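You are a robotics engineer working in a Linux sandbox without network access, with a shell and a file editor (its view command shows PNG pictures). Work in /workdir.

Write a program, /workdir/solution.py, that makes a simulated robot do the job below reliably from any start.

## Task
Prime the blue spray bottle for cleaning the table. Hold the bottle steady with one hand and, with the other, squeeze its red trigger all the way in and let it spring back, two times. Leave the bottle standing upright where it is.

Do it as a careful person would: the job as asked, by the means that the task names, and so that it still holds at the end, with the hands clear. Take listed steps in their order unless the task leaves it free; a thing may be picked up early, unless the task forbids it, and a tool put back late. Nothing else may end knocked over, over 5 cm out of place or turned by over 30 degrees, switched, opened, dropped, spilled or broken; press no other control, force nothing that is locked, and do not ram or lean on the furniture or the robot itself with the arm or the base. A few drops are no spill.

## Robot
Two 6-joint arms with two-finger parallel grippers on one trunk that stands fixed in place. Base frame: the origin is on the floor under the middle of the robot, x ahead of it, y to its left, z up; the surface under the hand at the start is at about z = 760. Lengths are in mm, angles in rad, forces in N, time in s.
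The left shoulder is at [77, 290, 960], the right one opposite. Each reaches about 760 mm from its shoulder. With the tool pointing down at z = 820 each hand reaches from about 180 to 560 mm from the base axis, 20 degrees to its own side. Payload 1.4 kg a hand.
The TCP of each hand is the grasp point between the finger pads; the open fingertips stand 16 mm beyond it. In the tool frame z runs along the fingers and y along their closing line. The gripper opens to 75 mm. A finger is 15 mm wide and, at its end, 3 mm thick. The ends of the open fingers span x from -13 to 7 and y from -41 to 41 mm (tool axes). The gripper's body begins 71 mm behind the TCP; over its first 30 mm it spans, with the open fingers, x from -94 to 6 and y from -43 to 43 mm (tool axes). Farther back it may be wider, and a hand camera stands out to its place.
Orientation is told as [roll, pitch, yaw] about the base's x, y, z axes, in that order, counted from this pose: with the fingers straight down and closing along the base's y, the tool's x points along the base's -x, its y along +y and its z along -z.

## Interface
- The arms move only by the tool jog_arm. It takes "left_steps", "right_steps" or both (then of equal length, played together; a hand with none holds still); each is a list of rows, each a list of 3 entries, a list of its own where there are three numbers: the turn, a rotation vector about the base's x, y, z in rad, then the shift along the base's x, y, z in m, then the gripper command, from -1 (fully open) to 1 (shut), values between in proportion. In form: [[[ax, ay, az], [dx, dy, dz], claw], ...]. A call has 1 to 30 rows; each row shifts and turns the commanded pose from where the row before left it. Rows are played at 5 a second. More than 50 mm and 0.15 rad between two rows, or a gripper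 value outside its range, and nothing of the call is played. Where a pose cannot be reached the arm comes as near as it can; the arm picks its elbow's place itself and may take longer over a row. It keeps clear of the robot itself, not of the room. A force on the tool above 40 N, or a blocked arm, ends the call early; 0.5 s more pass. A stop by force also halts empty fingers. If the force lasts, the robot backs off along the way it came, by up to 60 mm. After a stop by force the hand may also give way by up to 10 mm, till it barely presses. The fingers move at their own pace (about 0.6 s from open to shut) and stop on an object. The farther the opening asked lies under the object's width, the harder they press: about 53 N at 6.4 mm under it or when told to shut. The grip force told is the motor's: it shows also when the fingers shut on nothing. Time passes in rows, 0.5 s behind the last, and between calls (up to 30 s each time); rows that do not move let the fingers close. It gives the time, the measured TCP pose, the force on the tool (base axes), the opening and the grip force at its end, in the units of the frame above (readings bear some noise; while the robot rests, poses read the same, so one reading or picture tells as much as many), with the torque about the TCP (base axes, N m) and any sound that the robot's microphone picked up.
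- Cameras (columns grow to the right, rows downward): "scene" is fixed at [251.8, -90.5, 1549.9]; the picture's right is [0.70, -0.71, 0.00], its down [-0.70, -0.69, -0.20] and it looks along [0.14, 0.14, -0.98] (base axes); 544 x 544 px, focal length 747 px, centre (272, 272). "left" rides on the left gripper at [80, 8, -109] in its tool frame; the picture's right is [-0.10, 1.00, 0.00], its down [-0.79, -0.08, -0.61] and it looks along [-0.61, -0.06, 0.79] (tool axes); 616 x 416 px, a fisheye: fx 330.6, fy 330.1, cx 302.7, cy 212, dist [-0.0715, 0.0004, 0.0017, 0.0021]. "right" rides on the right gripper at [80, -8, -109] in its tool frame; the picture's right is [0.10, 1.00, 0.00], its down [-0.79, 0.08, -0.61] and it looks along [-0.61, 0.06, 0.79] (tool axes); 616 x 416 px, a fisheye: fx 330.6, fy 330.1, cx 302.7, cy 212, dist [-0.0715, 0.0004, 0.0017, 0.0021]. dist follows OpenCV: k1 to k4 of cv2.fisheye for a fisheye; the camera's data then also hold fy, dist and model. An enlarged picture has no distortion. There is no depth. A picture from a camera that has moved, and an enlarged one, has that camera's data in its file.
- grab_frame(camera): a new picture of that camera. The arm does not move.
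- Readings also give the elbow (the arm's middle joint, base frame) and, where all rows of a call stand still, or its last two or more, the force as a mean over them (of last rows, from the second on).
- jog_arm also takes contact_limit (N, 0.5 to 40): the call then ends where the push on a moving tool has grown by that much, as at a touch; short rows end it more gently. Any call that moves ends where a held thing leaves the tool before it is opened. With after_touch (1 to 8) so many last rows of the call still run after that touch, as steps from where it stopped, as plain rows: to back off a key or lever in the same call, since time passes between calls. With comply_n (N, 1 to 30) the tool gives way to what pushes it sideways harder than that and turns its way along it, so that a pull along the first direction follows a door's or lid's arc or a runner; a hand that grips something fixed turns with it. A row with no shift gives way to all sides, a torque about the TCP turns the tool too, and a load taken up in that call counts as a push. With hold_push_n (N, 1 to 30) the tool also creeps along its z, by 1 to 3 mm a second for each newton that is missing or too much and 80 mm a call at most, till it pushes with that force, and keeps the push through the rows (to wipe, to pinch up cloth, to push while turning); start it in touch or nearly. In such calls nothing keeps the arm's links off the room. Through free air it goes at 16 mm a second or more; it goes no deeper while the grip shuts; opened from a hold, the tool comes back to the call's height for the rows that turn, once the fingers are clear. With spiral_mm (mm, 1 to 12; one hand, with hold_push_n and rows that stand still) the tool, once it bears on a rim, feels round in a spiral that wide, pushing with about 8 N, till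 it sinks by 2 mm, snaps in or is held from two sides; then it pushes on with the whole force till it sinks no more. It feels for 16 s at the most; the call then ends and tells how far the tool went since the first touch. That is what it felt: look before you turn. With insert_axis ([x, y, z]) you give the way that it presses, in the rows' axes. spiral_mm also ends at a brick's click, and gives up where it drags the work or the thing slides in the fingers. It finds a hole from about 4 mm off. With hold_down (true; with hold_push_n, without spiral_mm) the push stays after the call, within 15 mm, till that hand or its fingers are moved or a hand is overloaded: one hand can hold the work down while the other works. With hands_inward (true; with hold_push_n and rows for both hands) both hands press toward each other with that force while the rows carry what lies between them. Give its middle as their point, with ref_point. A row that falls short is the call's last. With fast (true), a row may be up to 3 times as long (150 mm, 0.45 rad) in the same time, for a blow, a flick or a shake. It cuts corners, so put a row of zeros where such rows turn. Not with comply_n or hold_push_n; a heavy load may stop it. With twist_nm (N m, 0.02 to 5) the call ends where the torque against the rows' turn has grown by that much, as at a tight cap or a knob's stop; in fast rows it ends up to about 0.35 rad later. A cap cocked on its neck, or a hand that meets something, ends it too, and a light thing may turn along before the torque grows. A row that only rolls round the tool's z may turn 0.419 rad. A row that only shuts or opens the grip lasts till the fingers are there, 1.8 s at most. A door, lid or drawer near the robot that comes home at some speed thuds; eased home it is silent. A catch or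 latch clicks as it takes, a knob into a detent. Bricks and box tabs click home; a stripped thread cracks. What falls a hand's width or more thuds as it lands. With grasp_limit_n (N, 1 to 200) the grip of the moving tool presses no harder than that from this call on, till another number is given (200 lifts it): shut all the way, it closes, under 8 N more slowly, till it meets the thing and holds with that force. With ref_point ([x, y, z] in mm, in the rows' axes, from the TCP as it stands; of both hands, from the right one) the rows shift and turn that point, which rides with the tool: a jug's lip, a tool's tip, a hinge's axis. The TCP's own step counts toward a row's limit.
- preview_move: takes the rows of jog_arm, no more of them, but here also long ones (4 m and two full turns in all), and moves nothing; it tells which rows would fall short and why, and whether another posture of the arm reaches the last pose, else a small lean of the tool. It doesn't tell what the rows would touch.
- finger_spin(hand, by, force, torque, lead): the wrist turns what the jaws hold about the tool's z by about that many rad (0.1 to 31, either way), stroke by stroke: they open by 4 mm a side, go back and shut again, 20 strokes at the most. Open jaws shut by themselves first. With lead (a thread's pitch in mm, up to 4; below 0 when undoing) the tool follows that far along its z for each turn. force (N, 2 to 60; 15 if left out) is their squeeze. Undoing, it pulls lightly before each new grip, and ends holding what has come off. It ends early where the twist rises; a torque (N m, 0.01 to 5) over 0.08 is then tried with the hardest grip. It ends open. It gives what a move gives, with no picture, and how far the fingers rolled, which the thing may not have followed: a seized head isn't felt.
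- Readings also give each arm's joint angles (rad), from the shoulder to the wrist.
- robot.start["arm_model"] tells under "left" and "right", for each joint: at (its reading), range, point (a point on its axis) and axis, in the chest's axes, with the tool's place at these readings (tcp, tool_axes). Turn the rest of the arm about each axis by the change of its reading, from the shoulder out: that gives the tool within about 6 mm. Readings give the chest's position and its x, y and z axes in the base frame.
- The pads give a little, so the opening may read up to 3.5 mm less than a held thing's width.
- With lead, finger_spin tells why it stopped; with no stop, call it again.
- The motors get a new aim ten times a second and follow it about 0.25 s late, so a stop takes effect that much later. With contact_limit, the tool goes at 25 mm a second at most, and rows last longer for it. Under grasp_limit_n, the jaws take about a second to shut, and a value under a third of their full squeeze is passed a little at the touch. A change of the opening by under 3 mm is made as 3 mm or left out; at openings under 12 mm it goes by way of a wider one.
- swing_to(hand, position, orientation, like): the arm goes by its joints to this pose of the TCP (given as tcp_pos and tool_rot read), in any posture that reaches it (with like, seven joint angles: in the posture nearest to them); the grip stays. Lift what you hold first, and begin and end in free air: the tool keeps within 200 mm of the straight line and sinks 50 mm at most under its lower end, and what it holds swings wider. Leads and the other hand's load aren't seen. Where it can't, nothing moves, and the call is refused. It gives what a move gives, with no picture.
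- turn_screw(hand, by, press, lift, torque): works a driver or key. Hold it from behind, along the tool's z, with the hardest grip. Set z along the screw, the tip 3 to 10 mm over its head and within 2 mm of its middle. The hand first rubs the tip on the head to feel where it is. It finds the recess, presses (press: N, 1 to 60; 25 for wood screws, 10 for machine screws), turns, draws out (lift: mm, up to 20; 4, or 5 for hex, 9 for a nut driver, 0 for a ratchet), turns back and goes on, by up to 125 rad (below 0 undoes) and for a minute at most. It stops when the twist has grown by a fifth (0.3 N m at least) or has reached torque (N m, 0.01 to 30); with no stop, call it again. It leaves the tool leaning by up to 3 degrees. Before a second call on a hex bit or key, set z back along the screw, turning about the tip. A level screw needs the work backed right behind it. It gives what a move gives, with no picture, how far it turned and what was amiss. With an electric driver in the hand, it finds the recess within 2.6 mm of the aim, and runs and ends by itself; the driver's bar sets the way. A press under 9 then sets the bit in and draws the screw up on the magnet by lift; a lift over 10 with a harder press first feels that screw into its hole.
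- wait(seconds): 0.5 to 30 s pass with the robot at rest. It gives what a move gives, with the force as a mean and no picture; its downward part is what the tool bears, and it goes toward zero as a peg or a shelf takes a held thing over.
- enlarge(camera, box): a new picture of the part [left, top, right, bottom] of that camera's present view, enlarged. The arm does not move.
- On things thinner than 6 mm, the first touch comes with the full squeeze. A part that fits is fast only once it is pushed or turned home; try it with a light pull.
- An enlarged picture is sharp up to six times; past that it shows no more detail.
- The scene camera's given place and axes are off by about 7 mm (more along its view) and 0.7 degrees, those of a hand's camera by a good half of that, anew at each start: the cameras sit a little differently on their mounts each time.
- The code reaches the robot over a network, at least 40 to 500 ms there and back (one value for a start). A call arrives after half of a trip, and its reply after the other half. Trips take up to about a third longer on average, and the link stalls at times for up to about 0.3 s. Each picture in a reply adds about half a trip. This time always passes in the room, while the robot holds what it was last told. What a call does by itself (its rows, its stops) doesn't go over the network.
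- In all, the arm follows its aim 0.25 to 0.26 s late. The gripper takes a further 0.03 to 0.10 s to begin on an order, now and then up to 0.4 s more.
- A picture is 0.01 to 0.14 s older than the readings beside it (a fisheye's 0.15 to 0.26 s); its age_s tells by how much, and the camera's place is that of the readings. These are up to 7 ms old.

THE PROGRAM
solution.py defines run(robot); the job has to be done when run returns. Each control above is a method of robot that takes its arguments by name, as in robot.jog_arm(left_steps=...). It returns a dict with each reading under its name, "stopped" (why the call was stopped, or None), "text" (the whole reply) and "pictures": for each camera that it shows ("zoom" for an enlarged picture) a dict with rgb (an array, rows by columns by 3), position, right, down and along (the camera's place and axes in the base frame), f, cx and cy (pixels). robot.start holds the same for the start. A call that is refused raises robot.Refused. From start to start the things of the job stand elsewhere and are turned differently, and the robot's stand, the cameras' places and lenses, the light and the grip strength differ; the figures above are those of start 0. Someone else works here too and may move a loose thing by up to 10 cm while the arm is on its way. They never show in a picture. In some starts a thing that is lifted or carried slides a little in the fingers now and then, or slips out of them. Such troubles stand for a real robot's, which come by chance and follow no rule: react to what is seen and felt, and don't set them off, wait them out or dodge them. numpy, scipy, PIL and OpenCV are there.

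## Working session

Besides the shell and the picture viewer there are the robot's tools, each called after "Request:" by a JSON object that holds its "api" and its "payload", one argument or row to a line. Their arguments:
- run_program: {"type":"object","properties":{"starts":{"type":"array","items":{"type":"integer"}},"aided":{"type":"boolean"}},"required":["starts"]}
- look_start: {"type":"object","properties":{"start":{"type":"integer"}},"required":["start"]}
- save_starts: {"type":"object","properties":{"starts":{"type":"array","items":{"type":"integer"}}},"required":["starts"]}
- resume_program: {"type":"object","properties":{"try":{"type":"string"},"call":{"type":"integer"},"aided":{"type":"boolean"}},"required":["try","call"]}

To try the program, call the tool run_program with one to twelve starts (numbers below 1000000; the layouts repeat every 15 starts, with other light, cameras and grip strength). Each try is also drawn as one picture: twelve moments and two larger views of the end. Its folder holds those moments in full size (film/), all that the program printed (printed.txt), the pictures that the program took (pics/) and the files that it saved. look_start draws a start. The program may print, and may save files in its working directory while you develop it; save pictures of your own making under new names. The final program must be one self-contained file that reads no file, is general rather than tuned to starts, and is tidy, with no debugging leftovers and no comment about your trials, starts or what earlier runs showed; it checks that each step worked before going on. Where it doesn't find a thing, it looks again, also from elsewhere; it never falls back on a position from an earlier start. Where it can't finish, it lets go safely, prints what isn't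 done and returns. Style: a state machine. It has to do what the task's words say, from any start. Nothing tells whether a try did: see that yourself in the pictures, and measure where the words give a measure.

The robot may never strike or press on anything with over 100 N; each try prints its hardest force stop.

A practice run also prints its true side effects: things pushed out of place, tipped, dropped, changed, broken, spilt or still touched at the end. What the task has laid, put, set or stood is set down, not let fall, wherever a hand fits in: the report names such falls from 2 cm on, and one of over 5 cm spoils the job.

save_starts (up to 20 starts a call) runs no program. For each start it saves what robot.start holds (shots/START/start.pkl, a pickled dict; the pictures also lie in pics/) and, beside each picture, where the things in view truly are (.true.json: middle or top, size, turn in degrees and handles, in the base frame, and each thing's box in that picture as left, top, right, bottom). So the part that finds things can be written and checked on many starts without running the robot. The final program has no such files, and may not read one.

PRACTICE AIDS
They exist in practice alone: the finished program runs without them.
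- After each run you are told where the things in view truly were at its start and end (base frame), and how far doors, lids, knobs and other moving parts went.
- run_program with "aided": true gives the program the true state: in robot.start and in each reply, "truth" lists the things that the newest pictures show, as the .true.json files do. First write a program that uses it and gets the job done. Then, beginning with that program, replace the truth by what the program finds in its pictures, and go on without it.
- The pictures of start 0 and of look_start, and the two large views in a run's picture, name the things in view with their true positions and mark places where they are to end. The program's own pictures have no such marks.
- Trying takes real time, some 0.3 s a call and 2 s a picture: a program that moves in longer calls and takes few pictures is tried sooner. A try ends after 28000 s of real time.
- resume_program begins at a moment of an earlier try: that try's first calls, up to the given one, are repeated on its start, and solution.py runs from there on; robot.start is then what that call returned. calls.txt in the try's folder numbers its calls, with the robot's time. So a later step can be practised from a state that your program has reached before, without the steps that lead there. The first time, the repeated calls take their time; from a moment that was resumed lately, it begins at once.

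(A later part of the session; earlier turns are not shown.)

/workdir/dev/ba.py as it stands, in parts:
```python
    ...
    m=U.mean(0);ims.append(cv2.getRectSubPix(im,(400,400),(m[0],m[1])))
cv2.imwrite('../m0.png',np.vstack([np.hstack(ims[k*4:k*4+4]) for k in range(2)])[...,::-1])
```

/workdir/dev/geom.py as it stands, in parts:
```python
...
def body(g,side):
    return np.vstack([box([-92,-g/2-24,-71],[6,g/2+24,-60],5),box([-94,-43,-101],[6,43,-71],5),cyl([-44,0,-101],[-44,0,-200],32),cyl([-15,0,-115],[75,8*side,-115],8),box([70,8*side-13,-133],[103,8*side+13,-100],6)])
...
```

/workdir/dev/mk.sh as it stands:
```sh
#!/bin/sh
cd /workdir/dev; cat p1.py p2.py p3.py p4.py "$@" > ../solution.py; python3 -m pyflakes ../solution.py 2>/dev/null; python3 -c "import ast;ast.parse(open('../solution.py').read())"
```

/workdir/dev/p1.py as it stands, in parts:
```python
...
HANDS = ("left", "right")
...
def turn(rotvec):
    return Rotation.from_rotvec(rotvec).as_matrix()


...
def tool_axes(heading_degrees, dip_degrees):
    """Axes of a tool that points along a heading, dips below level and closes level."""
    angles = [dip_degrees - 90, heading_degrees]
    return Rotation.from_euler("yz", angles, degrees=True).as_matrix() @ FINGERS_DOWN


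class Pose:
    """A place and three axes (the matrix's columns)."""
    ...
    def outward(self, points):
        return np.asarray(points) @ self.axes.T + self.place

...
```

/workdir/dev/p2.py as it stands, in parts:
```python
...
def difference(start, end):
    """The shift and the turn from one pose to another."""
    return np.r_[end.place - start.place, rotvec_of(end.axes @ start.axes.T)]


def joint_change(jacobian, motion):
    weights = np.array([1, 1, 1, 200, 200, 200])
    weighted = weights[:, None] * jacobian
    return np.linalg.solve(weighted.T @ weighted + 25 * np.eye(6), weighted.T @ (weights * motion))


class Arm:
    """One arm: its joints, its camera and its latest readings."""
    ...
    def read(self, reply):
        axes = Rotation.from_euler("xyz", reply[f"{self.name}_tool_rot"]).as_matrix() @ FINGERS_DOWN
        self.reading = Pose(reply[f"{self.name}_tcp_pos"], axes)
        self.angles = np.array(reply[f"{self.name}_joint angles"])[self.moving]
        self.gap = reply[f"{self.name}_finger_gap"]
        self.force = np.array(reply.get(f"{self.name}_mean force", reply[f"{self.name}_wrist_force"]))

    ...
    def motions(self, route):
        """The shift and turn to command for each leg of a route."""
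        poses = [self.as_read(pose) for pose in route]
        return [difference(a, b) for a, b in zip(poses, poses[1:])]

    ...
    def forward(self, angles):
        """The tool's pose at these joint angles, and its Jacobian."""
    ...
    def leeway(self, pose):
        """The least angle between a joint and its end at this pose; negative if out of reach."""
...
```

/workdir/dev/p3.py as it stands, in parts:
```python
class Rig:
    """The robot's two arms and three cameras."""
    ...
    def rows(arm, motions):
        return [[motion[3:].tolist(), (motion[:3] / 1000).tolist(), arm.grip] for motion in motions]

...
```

```bash
cd /workdir; cat runs/*start44/trace.txt | cut -c1-260 | head -120
```

```text
CALIBRATE t=0 [] None [array([0., 0., 0.]), array([0., 0., 0.])]
LOCATE t=0 [] None [array([0., 0., 0.]), array([0., 0., 0.])]
   #2 see scene d=[ 6.6 -1.2 -3.9] rot=[-0.3  0.1 -5.1] ang=0.0 m=0.70 n=136/41 bottle=[363.0, 50.0, 848.0]/90.0/0 rigger=[363.0, 10.0, 951.0]/-0.0
STAGE t=0 [] None [array([0., 0., 0.]), array([0., 0., 0.])]
    preview_move left hand would fall short: row 3 (row 3: the arm would meet the robot's body; short by 25.0 mm and 0.175 rad; no clear posture reaches the last pose from here; it does with the tool turned by [0.0, 0.367, -0.367] rad about the base axes)
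    preview_move left hand would fall short: row 3 (row 3: the arm would meet the robot's body; short by 29.0 mm and 0.175 rad; no clear posture reaches the last pose from here; it does with the tool turned by [0.0, 0.367, -0.367] rad about the base axes)
    preview_move left hand would fall short: row 3 (row 3: the arm would meet the robot's body; short by 25.0 mm and 0.175 rad; no clear posture reaches the last pose from here; it does with the tool turned by [-0.017, 0.367, -0.367] rad about the base axes)
    preview_move left hand would fall short: row 3 (row 3: the arm would meet the robot's body; short by 29.0 mm and 0.175 rad; no clear posture reaches the last pose from here; it does with the tool turned by [-0.017, 0.367, -0.367] rad about the base axes)
    preview_move left hand would fall short: row 3 (row 3: the arm would meet the robot's body; short by 22.0 mm and 0.122 rad; no clear posture reaches the last pose from here; it does with the tool turned by [-0.017, 0.262, 0.0] rad about the base axes)
    preview_move left hand would fall short: row 3 (row 3: the arm would meet the robot's body; short by 19.0 mm and 0.122 rad; no clear posture reaches the last pose from here; it does with the tool turned by [-0.017, 0.262, 0.0] rad about the base axes)
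    preview_move left hand would fall short: row 3 (row 3: the arm would meet the robot's body; short by 25.0 mm and 0.175 rad; no clear posture reaches the last pose from here; it does with the tool turned by [0.035, 0.367, -0.367] rad about the base axes)
    preview_move left hand would fall short: row 3 (row 3: the arm would meet the robot's body; short by 29.0 mm and 0.175 rad; no clear posture reaches the last pose from here; it does with the tool turned by [0.035, 0.367, -0.367] rad about the base axes)
    preview_move left hand would fall short: row 3 (row 3: the arm would meet the robot's body; short by 13.0 mm and 0.087 rad; no clear posture reaches the last pose from here; it does with the tool turned by [0.017, 0.192, -0.175] rad about the base axes)
    preview_move left hand would fall short: row 3 (row 3: the arm would meet the robot's body; short by 16.0 mm and 0.087 rad; no clear posture reaches the last pose from here; it does with the tool turned by [0.017, 0.192, -0.175] rad about the base axes)
    preview_move left hand would fall short: row 3 (row 3: the arm would meet the robot's body; short by 5.0 mm and 0.035 rad; no clear posture reaches the last pose from here; it does with the tool turned by [0.017, 0.192, -0.175] rad about the base axes)
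    preview_move left hand would fall short: row 3 (row 3: the arm would meet the robot's body; short by 6.0 mm and 0.035 rad; no clear posture reaches the last pose from here; it does with the tool turned by [0.017, 0.192, -0.175] rad about the base axes)
    preview_move every row is in reach
    preview_move every row is in reach
   #17 t=9.9 left at [252.2 141.4 995.8] err [-1.2 -1.2  0.8] [0.  0.5 0.1] F [ 2.1 -1.1  2.5] gap 75.2
   #17 t=9.9 right at [ 316.6  -69.8 1006.1] err [ 1.1  0.2 -0.1] [-0.2  0.2 -0.3] F [2.5 2.7 2. ] gap 75.2
   #18 see scene d=[-4.1  1.6  8. ] rot=[ 0.4 -0.1 -0.4] ang=0.0 m=0.75 n=136/41 bottle=[363.0, 50.0, 848.0]/90.0/0 rigger=[363.0, 10.0, 951.0]/-0.0
   #19 t=13.2 left at [263.7 100.5 911.3] err [1.1 0.8 0.2] [ 0.1 -0.8 -0.3] F [1.  1.3 2. ] gap 75.2
   #19 t=13.2 right at [355.2 -87.3 935.7] err [2.  1.4 3.9] [ 0.3 -0.7  0.2] F [-0.1  1.2  2.4] gap 75.2
   #20 see scene d=[-3.2  1.4  6.4] rot=[ 0.7 -0.1 -0.1] ang=0.0 m=0.95 n=134/41 bottle=[363.0, 50.0, 848.0]/90.0/0 rigger=[363.0, 10.0, 951.0]/-0.0
APPROACH t=13.2 [np.int64(65), np.int64(160)] None [array([0., 0., 0.]), array([0., 0., 0.])]
   #21 see left d=[10.1 -6.4 11. ] rot=[-0.1 -1.4 -0. ] ang=0.0 m=0.86 n=167/73 
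    jog_arm [('stopped', None), ('left hand out of reach, approached as far as the arm can', "row 1 (row 1: the arm would meet the robot's body; short by 10.0 mm and 0.035 rad)")]
   #22 t=15.1 left at [263.7 100.6 911.2] err [-50.3  26.5  14.8] [ 5.4 11.5 -0.4] F [ 2.4 -0.4  0.5] gap 75.2
TROUBLE State.APPROACH a pose was out of reach
WITHDRAW t=15.1 [np.int64(65), np.int64(160)] None [array([0.1, 1.4, 0. ]), array([0., 0., 0.])]
   #23 t=16.4 left at [263.7 100.6 911.2] err [ 0.   0.1 -0.1] [ 0.  -0.  -0.1] F [ 1.8 -0.2  0.3] gap 75.2
LOCATE t=16.4 [np.int64(65), np.int64(160)] None [array([0.1, 1.4, 0. ]), array([0., 0., 0.])]
   #24 see scene d=[-3.2  1.4  6.4] rot=[ 0.7 -0.1 -0.1] ang=0.0 m=0.95 n=134/41 bottle=[363.0, 50.0, 848.0]/90.0/0 rigger=[363.0, 10.0, 951.0]/-0.0
STAGE t=16.4 [np.int64(65), np.int64(160)] None [array([0.1, 1.4, 0. ]), array([0., 0., 0.])]
    preview_move left hand would fall short: row 2, 3 (row 2: the arm would meet the robot's body; short by 26.0 mm and 0.279 rad; no clear posture reaches the last pose from here; it does with the tool turned by [0.0, 0.262, 0.0] rad about the base axes)
    preview_move left hand would fall short: row 2, 3 (row 2: the arm would meet the robot's body; short by 46.0 mm and 0.279 rad; no clear posture reaches the last pose from here; it does with the tool turned by [0.0, 0.262, 0.0] rad about the base axes)
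    preview_move left hand would fall short: row 2, 3 (row 2: the arm would meet the robot's body; short by 21.0 mm and 0.244 rad; no clear posture reaches the last pose from here; it does with the tool turned by [0.017, 0.262, 0.0] rad about the base axes)
    preview_move left hand would fall short: row 2, 3 (row 2: the arm would meet the robot's body; short by 43.0 mm and 0.244 rad; no clear posture reaches the last pose from here; it does with the tool turned by [0.017, 0.262, 0.0] rad about the base axes)
    preview_move left hand would fall short: row 2, 3 (row 2: the arm would meet the robot's body; short by 30.0 mm and 0.314 rad; no clear posture reaches the last pose from here; it does with the tool turned by [-0.017, 0.262, 0.0] rad about the base axes)
    preview_move left hand would fall short: row 2, 3 (row 2: the arm would meet the robot's body; short by 49.0 mm and 0.314 rad; no clear posture reaches the last pose from here; it does with the tool turned by [-0.017, 0.262, 0.0] rad about the base axes)
    preview_move left hand would fall short: row 2, 3 (row 2: the arm would meet the robot's body; short by 16.0 mm and 0.209 rad; no clear posture reaches the last pose from here; it does with the tool turned by [0.052, 0.262, 0.0] rad about the base axes)
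    preview_move left hand would fall short: row 2, 3 (row 2: the arm would meet the robot's body; short by 41.0 mm and 0.209 rad; no clear posture reaches the last pose from here; it does with the tool turned by [0.052, 0.262, 0.0] rad about the base axes)
    preview_move left hand would fall short: row 2, 3 (row 2: the arm would meet the robot's body; short by 11.0 mm and 0.14 rad; no clear posture reaches the last pose from here; it does with the tool turned by [0.017, 0.192, -0.175] rad about the base axes)
    preview_move left hand would fall short: row 2, 3 (row 2: the arm would meet the robot's body; short by 39.0 mm and 0.14 rad; no clear posture reaches the last pose from here; it does with the tool turned by [0.017, 0.192, -0.175] rad about the base axes)
    preview_move every row is in reach
    preview_move every row is in reach
   #37 t=21.2 left at [265.  110.1 912.9] err [-1.5  0.3 -2.1] [-0.  -0.2  0.1] F [-0.5 -1.4 -3.8] gap 75.2
   #37 t=21.2 right at [350.9 -87.2 933.1] err [-1.3  0.2 -2.9] [-0.   0.6  0.3] F [0.9 0.  1.6] gap 75.2
   #38 see scene d=[ 0.2 -0.1 -0.5] rot=[ 0.3 -0.1  0.3] ang=0.0 m=0.97 n=135/41 bottle=[363.0, 50.0, 848.0]/90.0/0 rigger=[363.0, 10.0, 951.0]/-0.0
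   #39 t=23.0 left at [270.4 116.6 919.7] err [ 1.6 -0.8  1.6] [-0.3  0.2  0.1] F [ 0.2 -1.9 -2.3] gap 75.2
   #39 t=23.0 right at [349.9 -87.4 934.2] err [ 0.1 -0.1 -2.2] [0.1 0.3 0.3] F [ 2.2  0.5 -1.3] gap 75.2
   #40 see scene d=[ 0.2 -0.1 -0.5] rot=[ 0.2 -0.1  0.3] ang=0.0 m=0.96 n=135/41 bottle=[363.0, 50.0, 848.0]/90.0/0 rigger=[363.0, 10.0, 951.0]/-0.0
APPROACH t=23.0 [np.int64(55), np.int64(160)] None [array([0., 0., 0.]), array([0., 0., 0.])]
   #41 see left d=[15.7 -8.   3.8] rot=[-1.  -1.   0.9] ang=0.0 m=0.77 n=154/64 
   #42 t=26.4 left at [320.3  81.8 896.5] err [-0.1  0.1  0.7] [ 0.   0.1 -0.2] F [-0.5 -1.3  2.7] gap 75.2
   #43 see left d=[-2.7  0.8  1.1] rot=[ 0.5  0.3 -0. ] ang=0.0 m=0.87 n=155/73 
   #44 t=28.5 left at [336.6  69.8 885.6] err [-1.3  1.2 -2.7] [0.6 0.3 0.4] F [-1.6  1.6  3.3] gap 75.2
   #45 t=29.7 left at [338.1  68.3 889. ] err [ 0.2 -0.3  0.7] [-0.3 -0.3 -0.2] F [-1.7 -0.1  0.8] gap 75.2
   #46 see left d=[-1.4  0.7  0.2] rot=[-0.3 -0.2  0.5] ang=0.0 m=0.88 n=138/64 
   #47 t=31.8 left at [362.4  51.9 888.1] err [1.3 0.3 2.9] [-0.6 -0.6 -0.1] F [-2.5  1.2  3.1] gap 75.2
   #48 t=33.0 left at [360.4  52.3 881.7] err [-0.7  0.7 -3.5] [ 0.6  0.6 -0.2] F [ 0.1  0.8 -3.7] gap 75.2
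   #49 t=34.3 left at [360.3  51.5 884.1] err [-0.8 -0.1 -1.1] [0.3 0.2 0.4] F [ 0.8 -0.  -2. ] gap 75.2
GRIP t=34.3 [np.int64(55), np.int64(160)] None [array([ 0.7,  0.9, -1.4]), array([0., 0., 0.])]
   #51 see scene d=[ 2.5  0.3 -2.9] rot=[ 0.3 -0.   0.4] ang=0.0 m=0.91 n=134/41 bottle=[364.0, 51.0, 848.0]/90.0/0 rigger=[364.0, 11.0, 951.0]/-0.0
AIM t=36.7 [np.int64(55), np.int64(160)] None [array([ 0.7,  0.9, -1.4]), array([0., 0., 0.])]
   #52 see right d=[ 5.9 -7.7 -3.2] rot=[-0.3  2.3  1.2] ang=0.0 m=0.94 n=147/48 
   #53 t=39.6 right at [356.7 -63.  936.9] err [-2.1 -2.8  1.9] [ 0.1 -1.  -0. ] F [-3.  -2.2  1.2] gap 75.2
   #54 t=40.8 right at [358.8 -60.3 932.4] err [ 0.  -0.1 -2.6] [-0.4  1.  -0.4] F [-2.4 -1.7 -0.1] gap 75.2
   #55 t=42.1 right at [360.1 -60.  935.8] err [1.3 0.2 0.8] [ 0.1  0.2 -0. ] F [-1.4 -0.   0.7] gap 75.2
   #56 see right d=[ 0.9 -0.7 -0.4] rot=[ 0.  -0.2  0. ] ang=0.0 m=0.86 n=148/36 
   #58 t=46.5 right at [358.2 -36.6 933.5] err [-1.4 -0.7 -1.3] [-0.1  0.   0.2] F [-2.6 -2.4  2.2] gap 0.0
   #59 see right d=[-0.7  3.7  0. ] rot=[-0.7  3.3  0.7] ang=0.0 m=0.85 n=81/23 
   #60 t=48.7 right at [358.5 -22.8 932.8] err [-1.5 -0.5 -3.6] [-0.2  0.3 -0.2] F [ 0.4 -0.7 -4.1] gap 0.0
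   #61 t=50.0 right at [361.2 -22.4 938.7] err [ 1.2 -0.1  2.3] [-0.1  0.1  0.2] F [-1.4 -0.1 -2.3] gap 0.0
   #62 t=51.2 right at [360.9 -21.8 939.4] err [0.9 0.5 3. ] [ 0.2 -0.6 -0.2] F [ 0.8 -0.8  3. ] gap 0.0
   #63 t=52.5 right at [359.3 -21.5 935.8] err [-0.7  0.8 -0.6] [0.  0.1 0.2] F [ 0.9 -0.6  0.4] gap 0.0
PRESS t=52.5 [np.int64(55), np.int64(160)] 4 [array([ 0.7,  0.9, -1.4]), array([ 1.4, -5.4, -1.6])]
   #64 TIP [ 57.   -1.  171.8] HOLD [-0.4  0.1 -0.6  0.1  0.1 -0.1] F [-1.1 -4.5  0.8] [-0.5  1.4  0.2] 58.0
   #65 TIP [ 51.4  -1.4 169.3] HOLD [-0.5 -0.4 -0.4  0.1  0.2 -0.3] F [-2.3 -6.5  3.8] [-1.6  3.5 -0.5] 58.0
   #66 TIP [ 47.1  -1.9 168.5] HOLD [-0.7 -0.8  0.   0.1  0.2 -0.3] F [-1.8 -6.9  3.1] [-0.8  4.4  0.1] 58.0
   #67 TIP [ 41.7  -2.2 167.5] HOLD [-0.9 -1.3  0.2  0.1  0.2 -0.6] F [-1.9 -8.6  3.6] [-0.5  6.5 -0.3] 58.0
   #68 TIP [ 37.3  -2.4 167.2] HOLD [-1.  -1.7  0.2  0.2  0.1 -0.9] F [ -1.7 -11.4   2. ] [-1.8  7.8  3.2] 58.0
   #69 see scene d=[ 3.5 -0.2 -6.4] rot=[0.9 0.4 1. ] ang=19.8 m=0.91 n=135/40 bottle=[364.0, 52.0, 848.0]/91.0/0 rigger=[364.0, 21.0, 950.0]/20.4
   #70 TIP [ 36.2  -2.8 167.5] HOLD [-1.1 -2.   0.4  0.2 -0.1 -0.9] F [ -0.8 -11.7   1.1] [-0.2 10.1  4.5] 58.0
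   #71 see scene d=[ 3.2 -0.2 -6.1] rot=[0.8 0.3 0.9] ang=21.4 m=0.87 n=134/39 bottle=[364.0, 51.0, 848.0]/91.0/0 rigger=[364.0, 22.0, 950.0]/22.0
   #72 TIP [ 35.3  -3.2 167.8] HOLD [-1.2 -2.2  0.6  0.5 -0.2 -1. ] F [ -0.1 -13.1   0.1] [-1.3 10.7  0.3] 58.0
   #73 see scene d=[ 3.4  0.1 -6.6] rot=[0.7 0.3 1.1] ang=21.4 m=0.91 n=134/39 bottle=[364.0, 52.0, 848.0]/91.0/0 rigger=[364.0, 22.0, 950.0]/22.0
RELEASE t=64.5 [np.int64(55), np.int64(160)] 4 [array([ 0.7,  0.9, -1.4]), array([ 1.4, -5.4, -1.6])]
   #74 TIP [ 57.1   0.  169.7] HOLD [ 1.9  2.6  0.5  0.6 -0.1  0.7] F [ 2.6  2.4 -2.9] [-0.1  1.6 -0.1] 57.6
   #75 t=69.4 left at [361.3  51.4 884.6] err [0.9 0.6 0.4] [ 0.2 -0.3  0. ] F [1.  0.8 3.1] gap 57.6
   #75 t=69.4 right at [360.8 -33.5 937.3] err [ 0.8 -1.2  1.1] [-0.3  0.  -0. ] F [ 2.9  2.6 -3.1] gap 0.0
   #76 see scene d=[ 5.1  1.2 -6.8] rot=[0.7 0.6 2.4] ang=-0.5 m=0.87 n=135/33 bottle=[365.0, 52.0, 848.0]/92.0/0 rigger=[366.0, 13.0, 951.0]/-0.0
AIM t=69.4 [np.int64(55), np.int64(160)] 4 [array([ 0.7,  0.9, -1.4]), array([ 1.4, -5.4, -1.6])]
   #77 see right d=[ 2.9 -0.5  0.5] rot=[-0.3 -0.2  0.7] ang=0.0 m=0.84 n=82/25 
   #78 t=72.3 right at [361.5 -25.1 936.4] err [-2.5 -2.2 -0.8] [-0.  -0.4  0. ] F [-1.8 -1.9  1.2] gap 0.0
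   #79 t=73.6 right at [363.5 -23.2 936.9] err [-0.5 -0.3 -0.3] [-0.   0.1  0.1] F [-3.4 -2.9  1.8] gap 0.0
PRESS t=73.6 [np.int64(55), np.int64(160)] 4 [array([ 0.7,  0.9, -1.4]), array([ 1.6, -5.2, -2.3])]
   #80 TIP [ 55.5  -1.8 171.5] HOLD [-0.2 -0.1 -0.3  0.1 -0.2 -0.3] F [-2.4 -4.   1.4] [0.9 2.2 4.3] 57.6
   #81 TIP [ 50.6  -2.5 169.9] HOLD [-0.5 -0.3  0.  -0.1 -0.3 -0.2] F [-2.8 -6.5  2.4] [2.1 3.9 1.7] 58.0
   #82 TIP [ 45.5  -3.1 168.1] HOLD [-1.  -0.7  0.3  0.  -0.4 -0.4] F [-2.5 -7.2  3. ] [ 0.3  3.9 -0.4] 58.0
   #83 TIP [ 39.4  -3.9 166.9] HOLD [-1.1 -1.2  0.2  0.  -0.5 -0.5] F [-2.4 -8.   2.9] [1.2 8.  1.6] 58.0
   #84 TIP [ 35.2  -4.  166.7] HOLD [-1.2 -1.7  0.3 -0.  -0.6 -0.7] F [ -3.  -11.5   2. ] [ 0.3 10.3  5.6] 58.0
   #85 see scene d=[ 3.7  0.7 -6.4] rot=[0.5 0.6 1.9] ang=20.9 m=0.89 n=134/36 bottle=[364.0, 52.0, 848.0]/92.0/0 rigger=[365.0, 23.0, 950.0]/21.6
   #86 TIP [ 34.   -4.  166.8] HOLD [-1.  -1.7  0.6 -0.2 -0.5 -0.5] F [ -2.7 -12.2   2.4] [ 0.2 11.4  0.8] 58.0
   #87 see scene d=[ 4.5  1.  -7.6] rot=[0.7 0.7 2.2] ang=21.2 m=0.88 n=134/36 bottle=[364.0, 52.0, 848.0]/92.0/1 rigger=[365.0, 23.0, 950.0]/22.0
RELEASE t=83.6 [np.int64(55), np.int64(160)] 4 [array([ 0.7,  0.9, -1.4]), array([ 1.6, -5.2, -2.3])]
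   #88 TIP [ 55.7   2.2 172.4] HOLD [ 1.4  1.7  0.6 -0.5 -0.3  0.7] F [ 1.3  1.7 -1.9] [-0.3  0.6  0.9] 57.6
   #89 t=88.4 left at [360.6  50.8 884.7] err [0.2 0.  0.5] [ 0.1 -0.5 -0.3] F [ 0.4  1.3 -0.3] gap 57.6
   #89 t=88.4 right at [362.  -35.8 935.6] err [-2.  -2.9 -1.5] [-0.   0.   0.1] F [ 3.6  2.4 -2.5] gap 0.0
   #90 see scene d=[ 4.3  0.7 -7.2] rot=[0.9 0.2 3. ] ang=-0.1 m=0.85 n=131/27 bottle=[364.0, 52.0, 848.0]/92.0/0 rigger=[365.0, 13.0, 951.0]/-0.0
WITHDRAW t=88.4 [np.int64(55), np.int64(160)] 4 [array([ 0.7,  0.9, -1.4]), array([ 1.6, -5.2, -2.3])]
   #91 t=92.1 right at [350.  -88.4 935.9] err [ 0.4 -1.   1.8] [ 0.1 -0.4  0.1] F [ 1.9  1.6 -0.6] gap 0.0
   #94 t=100.5 left at [268.3 118.7 916.8] err [-2.1  2.1 -2.9] [-0.2  0.5  0.3] F [ 0.6  1.8 -2.6] gap 74.8
RISE t=100.5 [np.int64(55), np.int64(160)] 4 [array([ 0.7,  0.9, -1.4]), array([ 1.6, -5.2, -2.3])]
   #95 t=104.5 left at [ 291.2  206.7 1075.8] err [ 1.2 -3.3  4.8] [-0.1 -0.5  0.3] F [-2.5 -0.8 -3.8] gap 74.8
   #95 t=104.5 right at [ 288.7 -209.2 1068.9] err [-1.3  0.8 -2.1] [-0.  -0.2  0.4] F [-1.7 -0.1 -3.7] gap 75.2
VERIFY t=104.5 [np.int64(55), np.int64(160)] 4 [array([0., 0., 0.]), array([0., 0., 0.])]
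   #96 see scene d=[-1.8  0.4  2.5] rot=[-0.1  0.   1.3] ang=0.0 m=0.96 n=134/40 bottle=[364.0, 51.0, 848.0]/92.0/0 rigger=[365.0, 11.0, 951.0]/-0.0
```

```bash
cd /workdir/dev; cat > exp4.py <<'EOF'

import pickle
def run(robot):
    rig=Rig(robot); rng=np.random.default_rng(0); out=[]
    for k in range(420):
        arm=rig.arms[0 if k<300 else 1]
        while True:
            h=rng.uniform(-60,10) if k<300 else rng.uniform(-80,10)
            p=Pose([rng.uniform(210,330),arm.side*rng.uniform(-20,170),rng.uniform(875,960)],tool_axes(arm.side*h,rng.uniform(2,35)))
            if arm.leeway(p)>0.03: break
        r=robot.preview_move(**{f"{arm.name}_steps":rig.rows(arm,arm.motions([arm.tool,p]))})
        out.append((arm.name,p.place,p.axes,r['text']))
    pickle.dump((robot.start,out),open('body.pkl','wb'))
EOF
cat p1.py p2.py p3.py exp4.py > ../solution.py
```

```text
(no output)
```

Request:
{"api": "run_program", "payload": {
  "starts": [44],
  "aided": true
}}

```text
start 44: the program ran to its end; ended at 60 s after 420 calls; force stops 0; side effects: none; picture: runs/012_start44/film.png
truly, at the start (base frame, mm): spray bottle middle [363.0, 50.0, 848.0], turned 90.0 degrees; trigger middle [363.0, 10.0, 951.0], turned to -0.0 degrees (shut 0.0, open 22.0); nozzle middle [363.0, 3.0, 990.0], turned to 0.0 degrees (shut 0.0, open 90.0); spray head middle [363.0, 52.0, 885.0], turned 90.0 degrees
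truly, at the end (base frame, mm): spray bottle middle [363.0, 50.0, 848.0], turned 90.0 degrees; trigger middle [363.0, 10.0, 951.0], turned to -0.0 degrees (shut 0.0, open 22.0); nozzle middle [363.0, 3.0, 990.0], turned to 0.0 degrees (shut 0.0, open 90.0); spray head middle [363.0, 52.0, 885.0], turned 90.0 degrees
truly, parts that move: trigger turns from 0 (shut) to 22 (open) degrees: -0 at the start, -0 to -0 on the way, -0 at the end; nozzle turns from 0 (shut) to 90 (open) degrees: 0 at the start, 0 to 0 on the way, 0 at the end
```

```bash
cd /workdir/dev; sh mk.sh dbg.py; cat > body.py <<'EOF'
exec(''.join(open(f'p{i}.py').read() for i in (1,2,3)))
import pickle
s,out=pickle.load(open('../runs/012_start44/body.pkl','rb'))
import collections
print(collections.Counter((o[0],o[3].split('(row 1:')[-1][:50]) for o in out))
def ik(a,pose):
    angles=a.angles
    for _ in range(30):
        tool,J=a.forward(angles);e=difference(tool,pose);c=joint_change(J,e);angles=np.clip(angles+c/max(1,2*np.abs(c).max()),*a.limits)
    return angles
def piv(a,angles):
    frame,P=Pose(np.zeros(3),np.eye(3)),[]
    for pivot,axes in zip(a.pivots,turn(a.hinges*(angles-a.model_angles)[:,None])):
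        P.append(frame.outward(pivot));frame=frame@Pose(pivot-axes@pivot,axes)
    return np.array(P)
A={n:Arm(n,s) for n in HANDS}
D=[]
for n,p,R,t in out:
    a=A[n];q=ik(a,Pose(p,R));P=piv(a,q)
    D.append((n,'body' in t,'fall short' in t,p,R,q,P))
pickle.dump(D,open('bodyD.pkl','wb'))
import matplotlib; matplotlib.use('Agg'); import matplotlib.pyplot as plt
f,ax=plt.subplots(2,3,figsize=(18,11));ax=ax.ravel()
for n,b,fs,p,R,q,P in D:
    sg=1 if n=='left' else -1;c='r' if b else('y' if fs else 'g');m='o' if sg>0 else 'x'
    for k,j in enumerate((2,3,4,5)): ax[k].plot(P[j,0],sg*P[j,1],m,color=c);ax[k].set_title(f'piv{j}')
    ax[4].plot(sg*q[0] if 0 else q[0],q[1],m,color=c);ax[5].plot(q[1],q[2],m,color=c)
plt.tight_layout();plt.savefig('../m0.png',dpi=80)
print(A['left'].limits,A['left'].pivots)
EOF
python3 body.py
```

```text
Counter({('left', 'every row is in reach'): 200, ('right', 'every row is in reach'): 96, ('left', " the arm would meet the robot's body; short by 8.0"): 6, ('left', " the arm would meet the robot's body; short by 5.0"): 5, ('left', " the arm would meet the robot's body; short by 3.0"): 5, ('left', " the arm would meet the robot's body; short by 11."): 4, ('left', " the arm would meet the robot's body; short by 9.0"): 4, ('left', " the arm would meet the robot's body; short by 17."): 4, ('left', " the arm would meet the robot's body; short by 18."): 4, ('left', " the arm would meet the robot's body; short by 10."): 3, ('left', " the arm would meet the robot's body; short by 4.0"): 3, ('left', " the arm would meet the robot's body; short by 14."): 3, ('left', " the arm would meet the robot's body; short by 6.0"): 3, ('left', " the arm would meet the robot's body; short by 30."): 3, ('right', " the arm would meet the robot's body; short by 18."):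 3, ('right', " the arm would meet the robot's body; short by 5.0"): 3, ('left', ' the arm would meet the other arm; short by 134.0 '): 2, ('left', ' the arm would meet the other arm; short by 139.0 '): 2, ('left', " the arm would meet the robot's body; short by 32."): 2, ('left', " the arm would meet the robot's body; short by 20."): 2, ('left', " the arm would meet the robot's body; short by 15."): 2, ('left', " the arm would meet the robot's body; short by 16."): 2, ('left', " the arm would meet the robot's body; short by 22."): 2, ('left', ' the arm would meet the other arm; short by 128.0 '): 2, ('left', " the arm would meet the robot's body; short by 33."): 2, ('right', " the arm would meet the robot's body; short by 19."): 2, ('right', " the arm would meet the robot's body; short by 14."): 2, ('right', " the arm would meet the robot's body; short by 11."): 2, ('right', " the arm would meet the robot's body; short by 20."): 2, ('right', " the arm would meet the robot's body; short by 9.0"): 2, ('right', " the arm would meet the robot's body; short by 12."): 2, ('right', " the arm would meet the robot's body; short by 8.0"): 2, ('left', ' the arm would meet the other arm; short by 52.0 m'): 1, ('left', ' the arm would meet the other arm; short by 130.0 '): 1, ('left', ' the arm would meet the other arm; short by 74.0 m'): 1, ('left', ' the arm would meet the other arm; short by 119.0 '): 1, ('left', ' the arm would meet the other arm; short by 116.0 '): 1, ('left', " the arm would meet the robot's body; short by 7.0"): 1, ('left', " the arm would meet the robot's body; short by 23."): 1, ('left', ' the arm would meet the other arm; short by 47.0 m'): 1, ('left', " the arm would meet the robot's body; short by 29."): 1, ('left', ' the arm would meet the other arm; short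 by 129.0 '): 1, ('left', ' the arm would meet the other arm; short by 91.0 m'): 1, ('left', ' the arm would meet the other arm; short by 121.0 '): 1, ('left', " the arm would meet the robot's body; short by 39."): 1, ('left', ' the arm would meet the other arm; short by 138.0 '): 1, ('left', ' the arm would meet the other arm; short by 111.0 '): 1, ('left', " the arm would meet the robot's body; short by 36."): 1, ('left', " the arm would meet the robot's body; short by 19."): 1, ('left', ' the arm would meet the other arm; short by 145.0 '): 1, ('left', ' the arm would meet the other arm; short by 29.0 m'): 1, ('left', ' the arm would meet the other arm; short by 140.0 '): 1, ('left', " the arm would meet the robot's body; short by 21."): 1, ('left', ' the arm would meet the other arm; short by 57.0 m'): 1, ('left', ' the arm would meet the other arm; short by 38.0 m'): 1, ('left', " the arm would meet the robot's body; short by 13."): 1, ('left', ' the arm would meet the other arm; short by 14.0 m'): 1, ('left', " the arm would meet the robot's body; short by 28."): 1, ('left', ' the arm would meet the other arm; short by 124.0 '): 1, ('left', " the arm would meet the robot's body; short by 24."): 1, ('left', ' the arm would meet the other arm; short by 132.0 '): 1, ('left', " the arm would meet the robot's body; short by 31."): 1, ('left', ' the arm would meet the other arm; short by 135.0 '): 1, ('left', ' the arm would meet the other arm; short by 56.0 m'): 1, ('left', ' the arm would meet the other arm; short by 53.0 m'): 1, ('left', ' the arm would meet the other arm; short by 120.0 '): 1, ('left', ' the arm would meet the other arm; short by 63.0 m'): 1, ('right', " the arm would meet the robot's body; short by 4.0"): 1, ('right', " the arm would meet the robot's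 body; short by 15."): 1, ('right', " the arm would meet the robot's body; short by 16."): 1, ('right', " the arm would meet the robot's body; short by 7.0"): 1})Traceback (most recent call last):
  File "/workdir/dev/body.py", line 22, in <module>
    import matplotlib; matplotlib.use('Agg'); import matplotlib.pyplot as plt
    ^^^^^^^^^^^^^^^^^
ModuleNotFoundError: No module named 'matplotlib'
```

```bash
cd /workdir/dev; cat > body2.py <<'EOF'
import pickle,numpy as np,cv2
D=pickle.load(open('bodyD.pkl','rb'))
im=np.full((1000,1500,3),255,np.uint8)
def plot(k,xs,ys,cs,title):
    ox,oy=(k%3)*500,(k//3)*500
    xs,ys=np.array(xs),np.array(ys)
    for x,y,c in zip(xs,ys,cs):
        cv2.circle(im,(int(ox+30+440*(x-xs.min())/(np.ptp(xs)+1e-9)),int(oy+470-420*(y-ys.min())/(np.ptp(ys)+1e-9))),3,c,-1)
    cv2.putText(im,f'{title} x {xs.min():.2f}..{xs.max():.2f} y {ys.min():.2f}..{ys.max():.2f}',(ox+5,oy+20),0,0.5,(0,0,0),1)
E=[d for d in D if d[1] or not d[2]]
cs=[(0,0,255) if d[1] else (0,160,0) for d in E];sg=np.array([1 if d[0]=='left' else -1 for d in E])
P=np.array([d[6] for d in E]);q=np.array([d[5] for d in E])
for k,j in enumerate((2,3,4,5)): plot(k,P[:,j,0],sg*P[:,j,1],cs,f'piv{j}')
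plot(4,sg*q[:,0],q[:,1],cs,'q0 q1');plot(5,np.hypot(P[:,3,0]-77,sg*P[:,3,1]-290),P[:,3,2],cs,'piv3 r z')
cv2.imwrite('../m0.png',im)
print(P[0],q[0])
EOF
python3 body2.py
```

```text
[[  59.96        299.988       918.9       ]
 [  64.30532989  280.50651843  959.8       ]
 [  71.3241034   249.22516904 1221.8909844 ]
 [ 111.85744469   67.67480086 1051.48918101]
 [ 128.90577481   -8.4690446  1020.81787027]
 [ 152.20357063   12.66826989  978.16993119]] [ 1.35047365  0.12156123  2.43068275 -0.1170713   2.45478122  0.73629588]
```

View /workdir/m0.png

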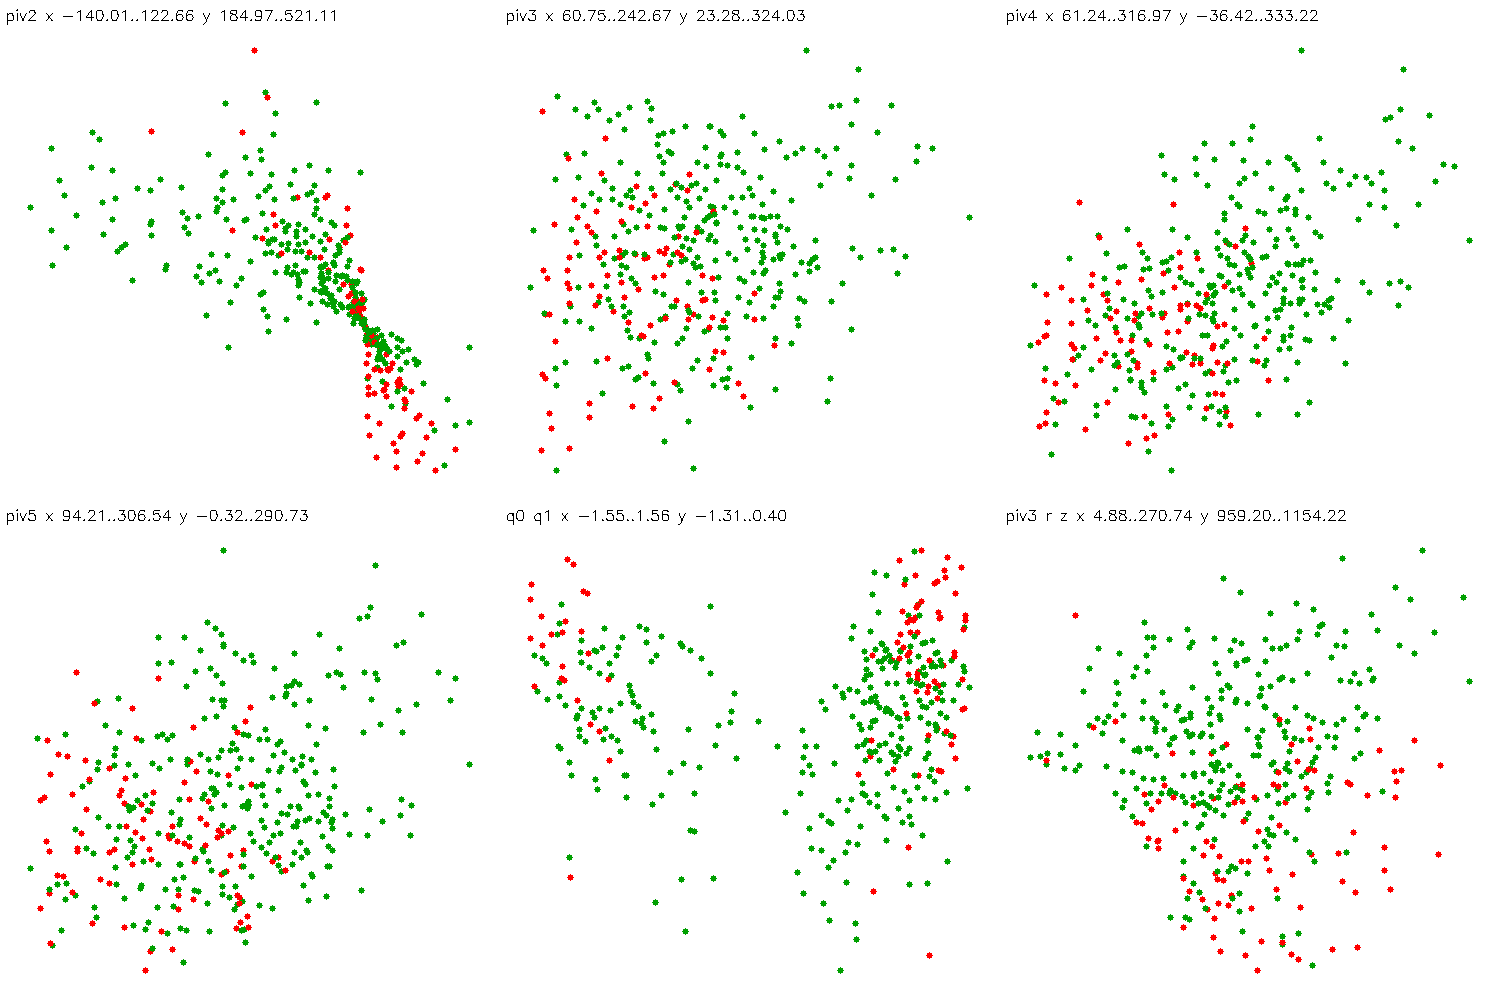

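```bash
cd /workdir/dev; cat > body3.py <<'EOF'
import pickle,numpy as np
from scipy.optimize import minimize
np.set_printoptions(precision=2,suppress=True,linewidth=200)
D=pickle.load(open('bodyD.pkl','rb'))
E=[d for d in D if d[1] or not d[2]]
y=np.array([d[1] for d in E])*2-1.;sg=np.array([1 if d[0]=='left' else -1 for d in E])
M=np.c_[np.ones(len(E)),sg,np.ones(len(E))]
P=np.array([d[6] for d in E])*M[:,None];q=np.array([d[5] for d in E])
def fit(X,name):
    mu,sd=X.mean(0),X.std(0)+1e-9;Z=np.c_[(X-mu)/sd,np.ones(len(X))]
    r=minimize(lambda w:np.logaddexp(0,-y*(Z@w)).sum()+1e-3*w@w,np.zeros(Z.shape[1]))
    w=r.x[:-1]/sd;n=np.linalg.norm(w)
    print(name,'err',(np.sign(Z@r.x)!=y).sum(),'loss %.1f'%r.fun,w/n,(r.x[-1]-w@mu)/n)
for j in range(2,6): fit(P[:,j],f'piv{j}')
for z in (-250,-200,-150,-100):
  for x in (-80,-44,0,80):
    fit(np.array([d[3]+d[4]@[x,0,z] for d in E])*M,f'tool{x},{z}')
for j in range(6): fit(q[:,j:j+1]*(sg[:,None] if j in(0,4,5) else 1),f'q{j}')
fit(np.c_[sg*q[:,0],q[:,1:4]],'q0-3');fit(q[:,1:4],'q1-3');fit(q[:,2:4],'q2,3');fit(np.c_[q[:,2:4],sg*q[:,4]],'q234')
print(np.c_[q,y][np.argsort(q[:,2])][::8])
EOF
python3 body3.py
```

```text
piv2 err 84 loss 182.2 [ 0.65 -0.22 -0.73] 898.2515139793306
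piv3 err 52 loss 122.4 [-0.7  -0.2  -0.68] 812.1293339580023
piv4 err 41 loss 94.3 [-0.29  0.01 -0.96] 1022.927693445111
piv5 err 40 loss 85.7 [-0.35  0.01 -0.94] 979.179870778595
tool-80,-250 err 47 loss 111.7 [-0.38 -0.04 -0.92] 1002.2846014316328
tool-44,-250 err 45 loss 110.6 [-0.42 -0.01 -0.91] 951.8495406692175
tool0,-250 err 45 loss 109.0 [-0.45  0.01 -0.89] 892.2626723721677
tool80,-250 err 46 loss 105.6 [-0.48  0.05 -0.87] 794.3770700176498
tool-80,-200 err 49 loss 100.2 [-0.35 -0.02 -0.94] 1013.2833423082906
tool-44,-200 err 50 loss 99.1 [-0.38 -0.   -0.92] 969.0401027032615
tool0,-200 err 47 loss 97.5 [-0.41  0.01 -0.91] 915.963228717095
tool80,-200 err 41 loss 94.4 [-0.43  0.04 -0.9 ] 825.4363254713824
tool-80,-150 err 44 loss 89.3 [-0.34  0.   -0.94] 1016.6589536329343
tool-44,-150 err 43 loss 87.9 [-0.35  0.01 -0.93] 978.2311090732663
tool0,-150 err 42 loss 86.3 [-0.37  0.01 -0.93] 931.474392670806
tool80,-150 err 41 loss 83.8 [-0.38  0.02 -0.92] 848.5479274823834
tool-80,-100 err 43 loss 90.7 [-0.36  0.02 -0.93] 1012.1343771654674
tool-44,-100 err 40 loss 88.3 [-0.35  0.01 -0.94] 978.6265478756482
tool0,-100 err 38 loss 85.9 [-0.35  0.01 -0.94] 937.4307546460752
tool80,-100 err 37 loss 82.5 [-0.34  0.   -0.94] 861.6543500009923
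q0 err 94 loss 213.8 [1.] -5.519854303027093
q1 err 81 loss 191.1 [1.] -0.18141944957101017
q2 err 94 loss 212.8 [1.] -3.499086371495221
q3 err 94 loss 210.0 [-1.] -1.8968682684411486
q4 err 94 loss 213.7 [1.] -10.717402364103227
q5 err 94 loss 214.5 [1.] -4.05447328338641
q0-3 err 61 loss 133.7 [0.01 0.56 0.79 0.25] -2.0172953275637497
q1-3 err 67 loss 135.0 [0.56 0.79 0.25] -2.0084001200204367
q2,3 err 94 loss 209.7 [ 0.71 -0.7 ] -3.453620538387578
q234 err 94 loss 207.4 [ 0.69 -0.71  0.14] -3.476194896303883
[[ 1.53  0.08  2.1   0.87  2.77  1.47 -1.  ]
 [ 1.37 -0.22  2.3   1.01  2.59  1.51 -1.  ]
 [ 1.2  -0.04  2.39  0.05  2.73  0.79 -1.  ]
 [ 1.47  0.13  2.42  0.8   2.86  1.79  1.  ]
 [ 1.53  0.13  2.45  0.42  2.88  1.42  1.  ]
 [ 1.21  0.13  2.47 -0.5   2.6   0.47 -1.  ]
 [ 1.25  0.02  2.51 -0.24  2.1   0.41 -1.  ]
 [ 1.   -0.03  2.53 -0.26  2.02  0.33 -1.  ]
 [ 1.33 -0.34  2.56  0.22  2.56  0.78 -1.  ]
 [ 0.73  0.04  2.58 -0.57  1.29 -0.14 -1.  ]
 [ 1.42 -0.21  2.59  0.18  2.67  0.94 -1.  ]
 [ 1.12 -0.29  2.6   0.18  2.51  0.82 -1.  ]
 [ 1.35 -0.4   2.62  0.67  2.57  1.27 -1.  ]
 [ 0.81 -0.39  2.63 -0.19  1.54 -0.02 -1.  ]
 [ 1.33 -0.16  2.64  0.47  2.76  1.37  1.  ]
 [ 1.53 -0.25  2.65  0.54  2.81  1.36  1.  ]
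 [ 1.13  0.13  2.67 -1.14  2.28  0.06 -1.  ]
 [ 0.82 -0.13  2.68 -0.45  1.51 -0.04 -1.  ]
 [ 1.05 -0.24  2.69 -0.41  2.56  0.4  -1.  ]
 [ 0.48 -0.4   2.7  -0.11  1.33 -0.17 -1.  ]
 [ 0.72  0.02  2.71 -0.95  1.19 -0.08 -1.  ]
 [ 0.88 -0.99  2.72  0.47  1.92  0.25  1.  ]
 [ 1.18  0.12  2.73 -0.89  2.61  0.34  1.  ]
 [ 1.25 -0.45  2.75 -0.01  2.1   0.42 -1.  ]
 [ 0.89  0.31  2.77 -1.28  1.66  0.02 -1.  ]
 [ 1.45 -0.36  2.77  0.13  2.75  0.93  1.  ]
 [ 0.73 -0.62  2.78 -0.15  1.31 -0.12 -1.  ]
 [ 0.82 -0.01  2.79 -0.84  1.49 -0.03 -1.  ]
 [ 1.4  -0.59  2.8   0.01  2.55  0.56 -1.  ]
 [ 0.46 -0.47  2.8   0.07  0.88 -0.61 -1.  ]
 [ 1.44 -0.39  2.81  0.36  2.65  1.17  1.  ]
 [ 0.97 -0.26  2.82 -0.49  2.3   0.35 -1.  ]
 [ 0.38 -0.51  2.83 -0.28  0.97 -0.28 -1.  ]
 [ 1.1  -0.58  2.84  0.16  2.37  0.68 -1.  ]
 [ 1.12 -0.27  2.85 -0.26  2.72  0.7   1.  ]
 [ 0.47 -0.94  2.86  0.22  1.29 -0.17 -1.  ]
 [ 0.77 -0.4   2.87 -0.48  1.63  0.02 -1.  ]
 [ 1.01 -0.33  2.88 -0.51  1.91  0.17 -1.  ]
 [ 1.13 -0.81  2.89  0.25  2.35  0.59  1.  ]
 [ 0.68 -0.63  2.9  -0.4   1.95  0.11 -1.  ]
 [ 1.14 -0.02  2.91 -1.23  1.88  0.03  1.  ]
 [ 1.28 -0.05  2.92 -0.87  2.78  0.4   1.  ]
 [ 1.1   0.26  2.93 -1.44  2.13  0.09  1.  ]
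 [ 0.86 -0.63  2.95 -0.18  1.93  0.22 -1.  ]
 [ 0.91 -0.05  2.96 -1.29  1.53 -0.   -1.  ]
 [ 0.99 -0.46  2.97 -0.46  1.79  0.11  1.  ]
 [ 0.86  0.07  2.99 -1.36  1.53 -0.   -1.  ]
 [ 0.25 -0.94  3.01  0.09  0.67 -0.48 -1.  ]
 [ 1.12  0.11  3.01 -1.27  2.2   0.16  1.  ]]
```

```bash
cd /workdir/dev; cat > body4.py <<'EOF'
import pickle,numpy as np
from scipy.optimize import minimize
np.set_printoptions(precision=1,suppress=True,linewidth=200)
D=pickle.load(open('bodyD.pkl','rb'))
E=[d for d in D if d[1] or not d[2]]
y=np.array([d[1] for d in E])*2-1.;sg=np.array([1 if d[0]=='left' else -1 for d in E])
M=np.c_[np.ones(len(E)),sg,np.ones(len(E))]
P=np.array([d[6] for d in E])*M[:,None];T=np.array([d[3] for d in E]);R=np.array([d[4] for d in E])
rng=np.random.default_rng(0)
def seg(a,b): return a[:,None]+np.linspace(0,1,9)[None,:,None]*(b-a)[:,None]
def beam(p):
    a=(T+R@[p[0],0,p[1]])*M;b=(T+R@[p[2],0,p[3]])*M;S=seg(a,b)
    return np.hypot(np.maximum(S[...,0]-p[4],0),np.maximum(S[...,2]-p[5],0)).min(1)-p[6]
def beam2(p):
    d=beam(p)
    S=seg(P[:,3],P[:,5]);d2=np.linalg.norm(np.stack([S[...,0]-p[7],S[...,1]-p[8],np.maximum(S[...,2]-p[9],0)],-1),axis=-1).min(1)-p[10]
    return np.minimum(d,d2)
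for f,p0 in((beam,[0,-100,0,-200,80,880,60]),(beam2,[0,-100,0,-200,80,880,60,60,300,950,100]),(beam2,[0,-100,0,-200,80,880,60,0,0,1200,100])):
  res=[]
  for k in range(12):
    r=minimize(lambda p:np.logaddexp(0,y*f(p)/2).sum(),p0+rng.normal(0,20,len(p0)),method='BFGS');res.append((r.fun,(np.sign(-f(r.x))!=y).sum(),r.x))
  for r in sorted(res,key=lambda r:r[0])[:3]: print(f.__name__,*r)
EOF
python3 body4.py
```

```text
beam 81.89889456802804 10 [  78.9 -117.3  -50.6 -181.1  162.6  851.5   22.9]
beam 81.91242517403413 15 [  38.   -68.7   66.4 -125.5  155.5  858.3   30.3]
beam 81.94664271407925 11 [  86.9 -115.3  -56.2 -193.6  162.   843.2   23.1]
beam2 26.514103392619454 11 [ -36.7  -97.8   70.7 -124.1  157.5  854.6   28.7   90.4  249.1 1334.5   10.8]
beam2 26.51431242344497 11 [   3.2 -113.    70.6 -124.1  157.5  854.7   28.7   90.4  249.1 1648.7   10.8]
beam2 26.514657449068523 11 [ -59.8 -102.4   70.2 -124.2  157.6  855.2   28.6   90.4  249.2 1542.6   10.8]
beam2 81.90171006065276 10 [  84.3 -115.6  -51.9 -185.1  163.   846.2   22.6  -53.7  -69.7 1171.3   30.1]
beam2 81.92848980893666 10 [  80.4 -117.3    3.4 -154.   159.5  846.6   26.7 -124.1  -19.3 1227.2   -1.8]
beam2 82.37101644374724 10 [  79.4 -117.6  -90.8 -196.7  158.4  845.4   28.9  -29.2   28.7 1209.    89. ]
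```

```bash
cd /workdir/dev; cat >> body4.py <<'EOF'
print()
C=(T+R@[85,0,-117])*M
def ball(p): return np.hypot(np.maximum(C[:,0]-p[0],0),np.maximum(C[:,2]-p[1],0))-p[2]
r=minimize(lambda p:np.minimum(np.logaddexp(0,y*ball(p)/1.5),3).sum(),[160,850,24],method='Nelder-Mead');print(r.x,r.fun)
d=ball(r.x)
for i in np.where(np.sign(-d)!=y)[0]: print(y[i],'%.0f'%d[i],C[i],P[i,3],P[i,4],P[i,5],E[i][5].round(2).tolist())
EOF
python3 body4.py | tail -n +10
```

```text
[161.2 841.6  26.1] 29.61482457671645
1.0 0 [143.2  98.5 867.8] [  89.4  175.4 1016.7] [ 108.    96.8 1039.2] [140.6  99.  997.5] [1.34, -0.15, 2.91, -0.96, 2.72, 0.2]
1.0 2 [ 85.7  68.8 869.9] [  71.4  115.5 1066.3] [  76.1   39.3 1031.5] [107.7  65.2 997.8] [1.51, -0.13, 2.6, 0.01, 2.79, 0.89]
1.0 78 [102.3 228.4 945.5] [  91.8  261.  1124. ] [ 144.4  196.8 1112.1] [ 156.   202.  1060.6] [0.88, -0.99, 2.72, 0.47, 1.92, 0.25]
1.0 1 [176.1 102.8 863.9] [ 153.4  150.  1037.2] [ 197.8   78.9 1035.9] [214.   77.7 985.5] [1.01, -0.05, 2.69, -0.57, 1.95, 0.2]
1.0 7 [194.3  73.2 815.1] [136.2 160.6 959.2] [174.   91.8 988.5] [196.1  71.4 944.9] [1.07, 0.36, 2.84, -1.49, 1.84, 0.04]
1.0 3 [189.9  28.7 809.8] [135.   95.4 969.6] [163.6  17.5 981.5] [193.9  28.6 939.5] [1.22, 0.4, 2.59, -1.08, 2.72, 0.32]
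1.0 19 [ 93.7 190.5 887. ] [  90.4  235.3 1074.6] [ 124.8  162.2 1052.3] [ 143.6  181.1 1006.4] [1.13, -0.81, 2.89, 0.25, 2.35, 0.59]
1.0 16 [ 93.  214.2 884.1] [  65.9  279.7 1056.7] [  89.9  199.3 1056.8] [ 116.5  206.1 1011.5] [1.28, -1.25, 3.01, 0.3, 2.46, 0.39]
-1.0 -1 [186.5 157.3 838.5] [ 135.3  212.  1002.8] [ 189.4  148.9 1013.5] [211.9 148.3 965.5] [0.86, -0.11, 2.97, -0.93, 2.06, 0.18]
-1.0 -0 [121.5 147.  867.2] [ 104.8  197.  1039.5] [ 138.5  120.2 1039.4] [153.1 114.7 988.9] [1.16, -0.38, 2.91, -0.46, 1.89, 0.17]
1.0 19 [ 88.4 193.6 886.7] [  76.7  246.6 1071.7] [ 101.6  168.2 1055.2] [ 125.5  184.4 1010.7] [1.26, -0.93, 2.92, 0.27, 2.47, 0.57]
```

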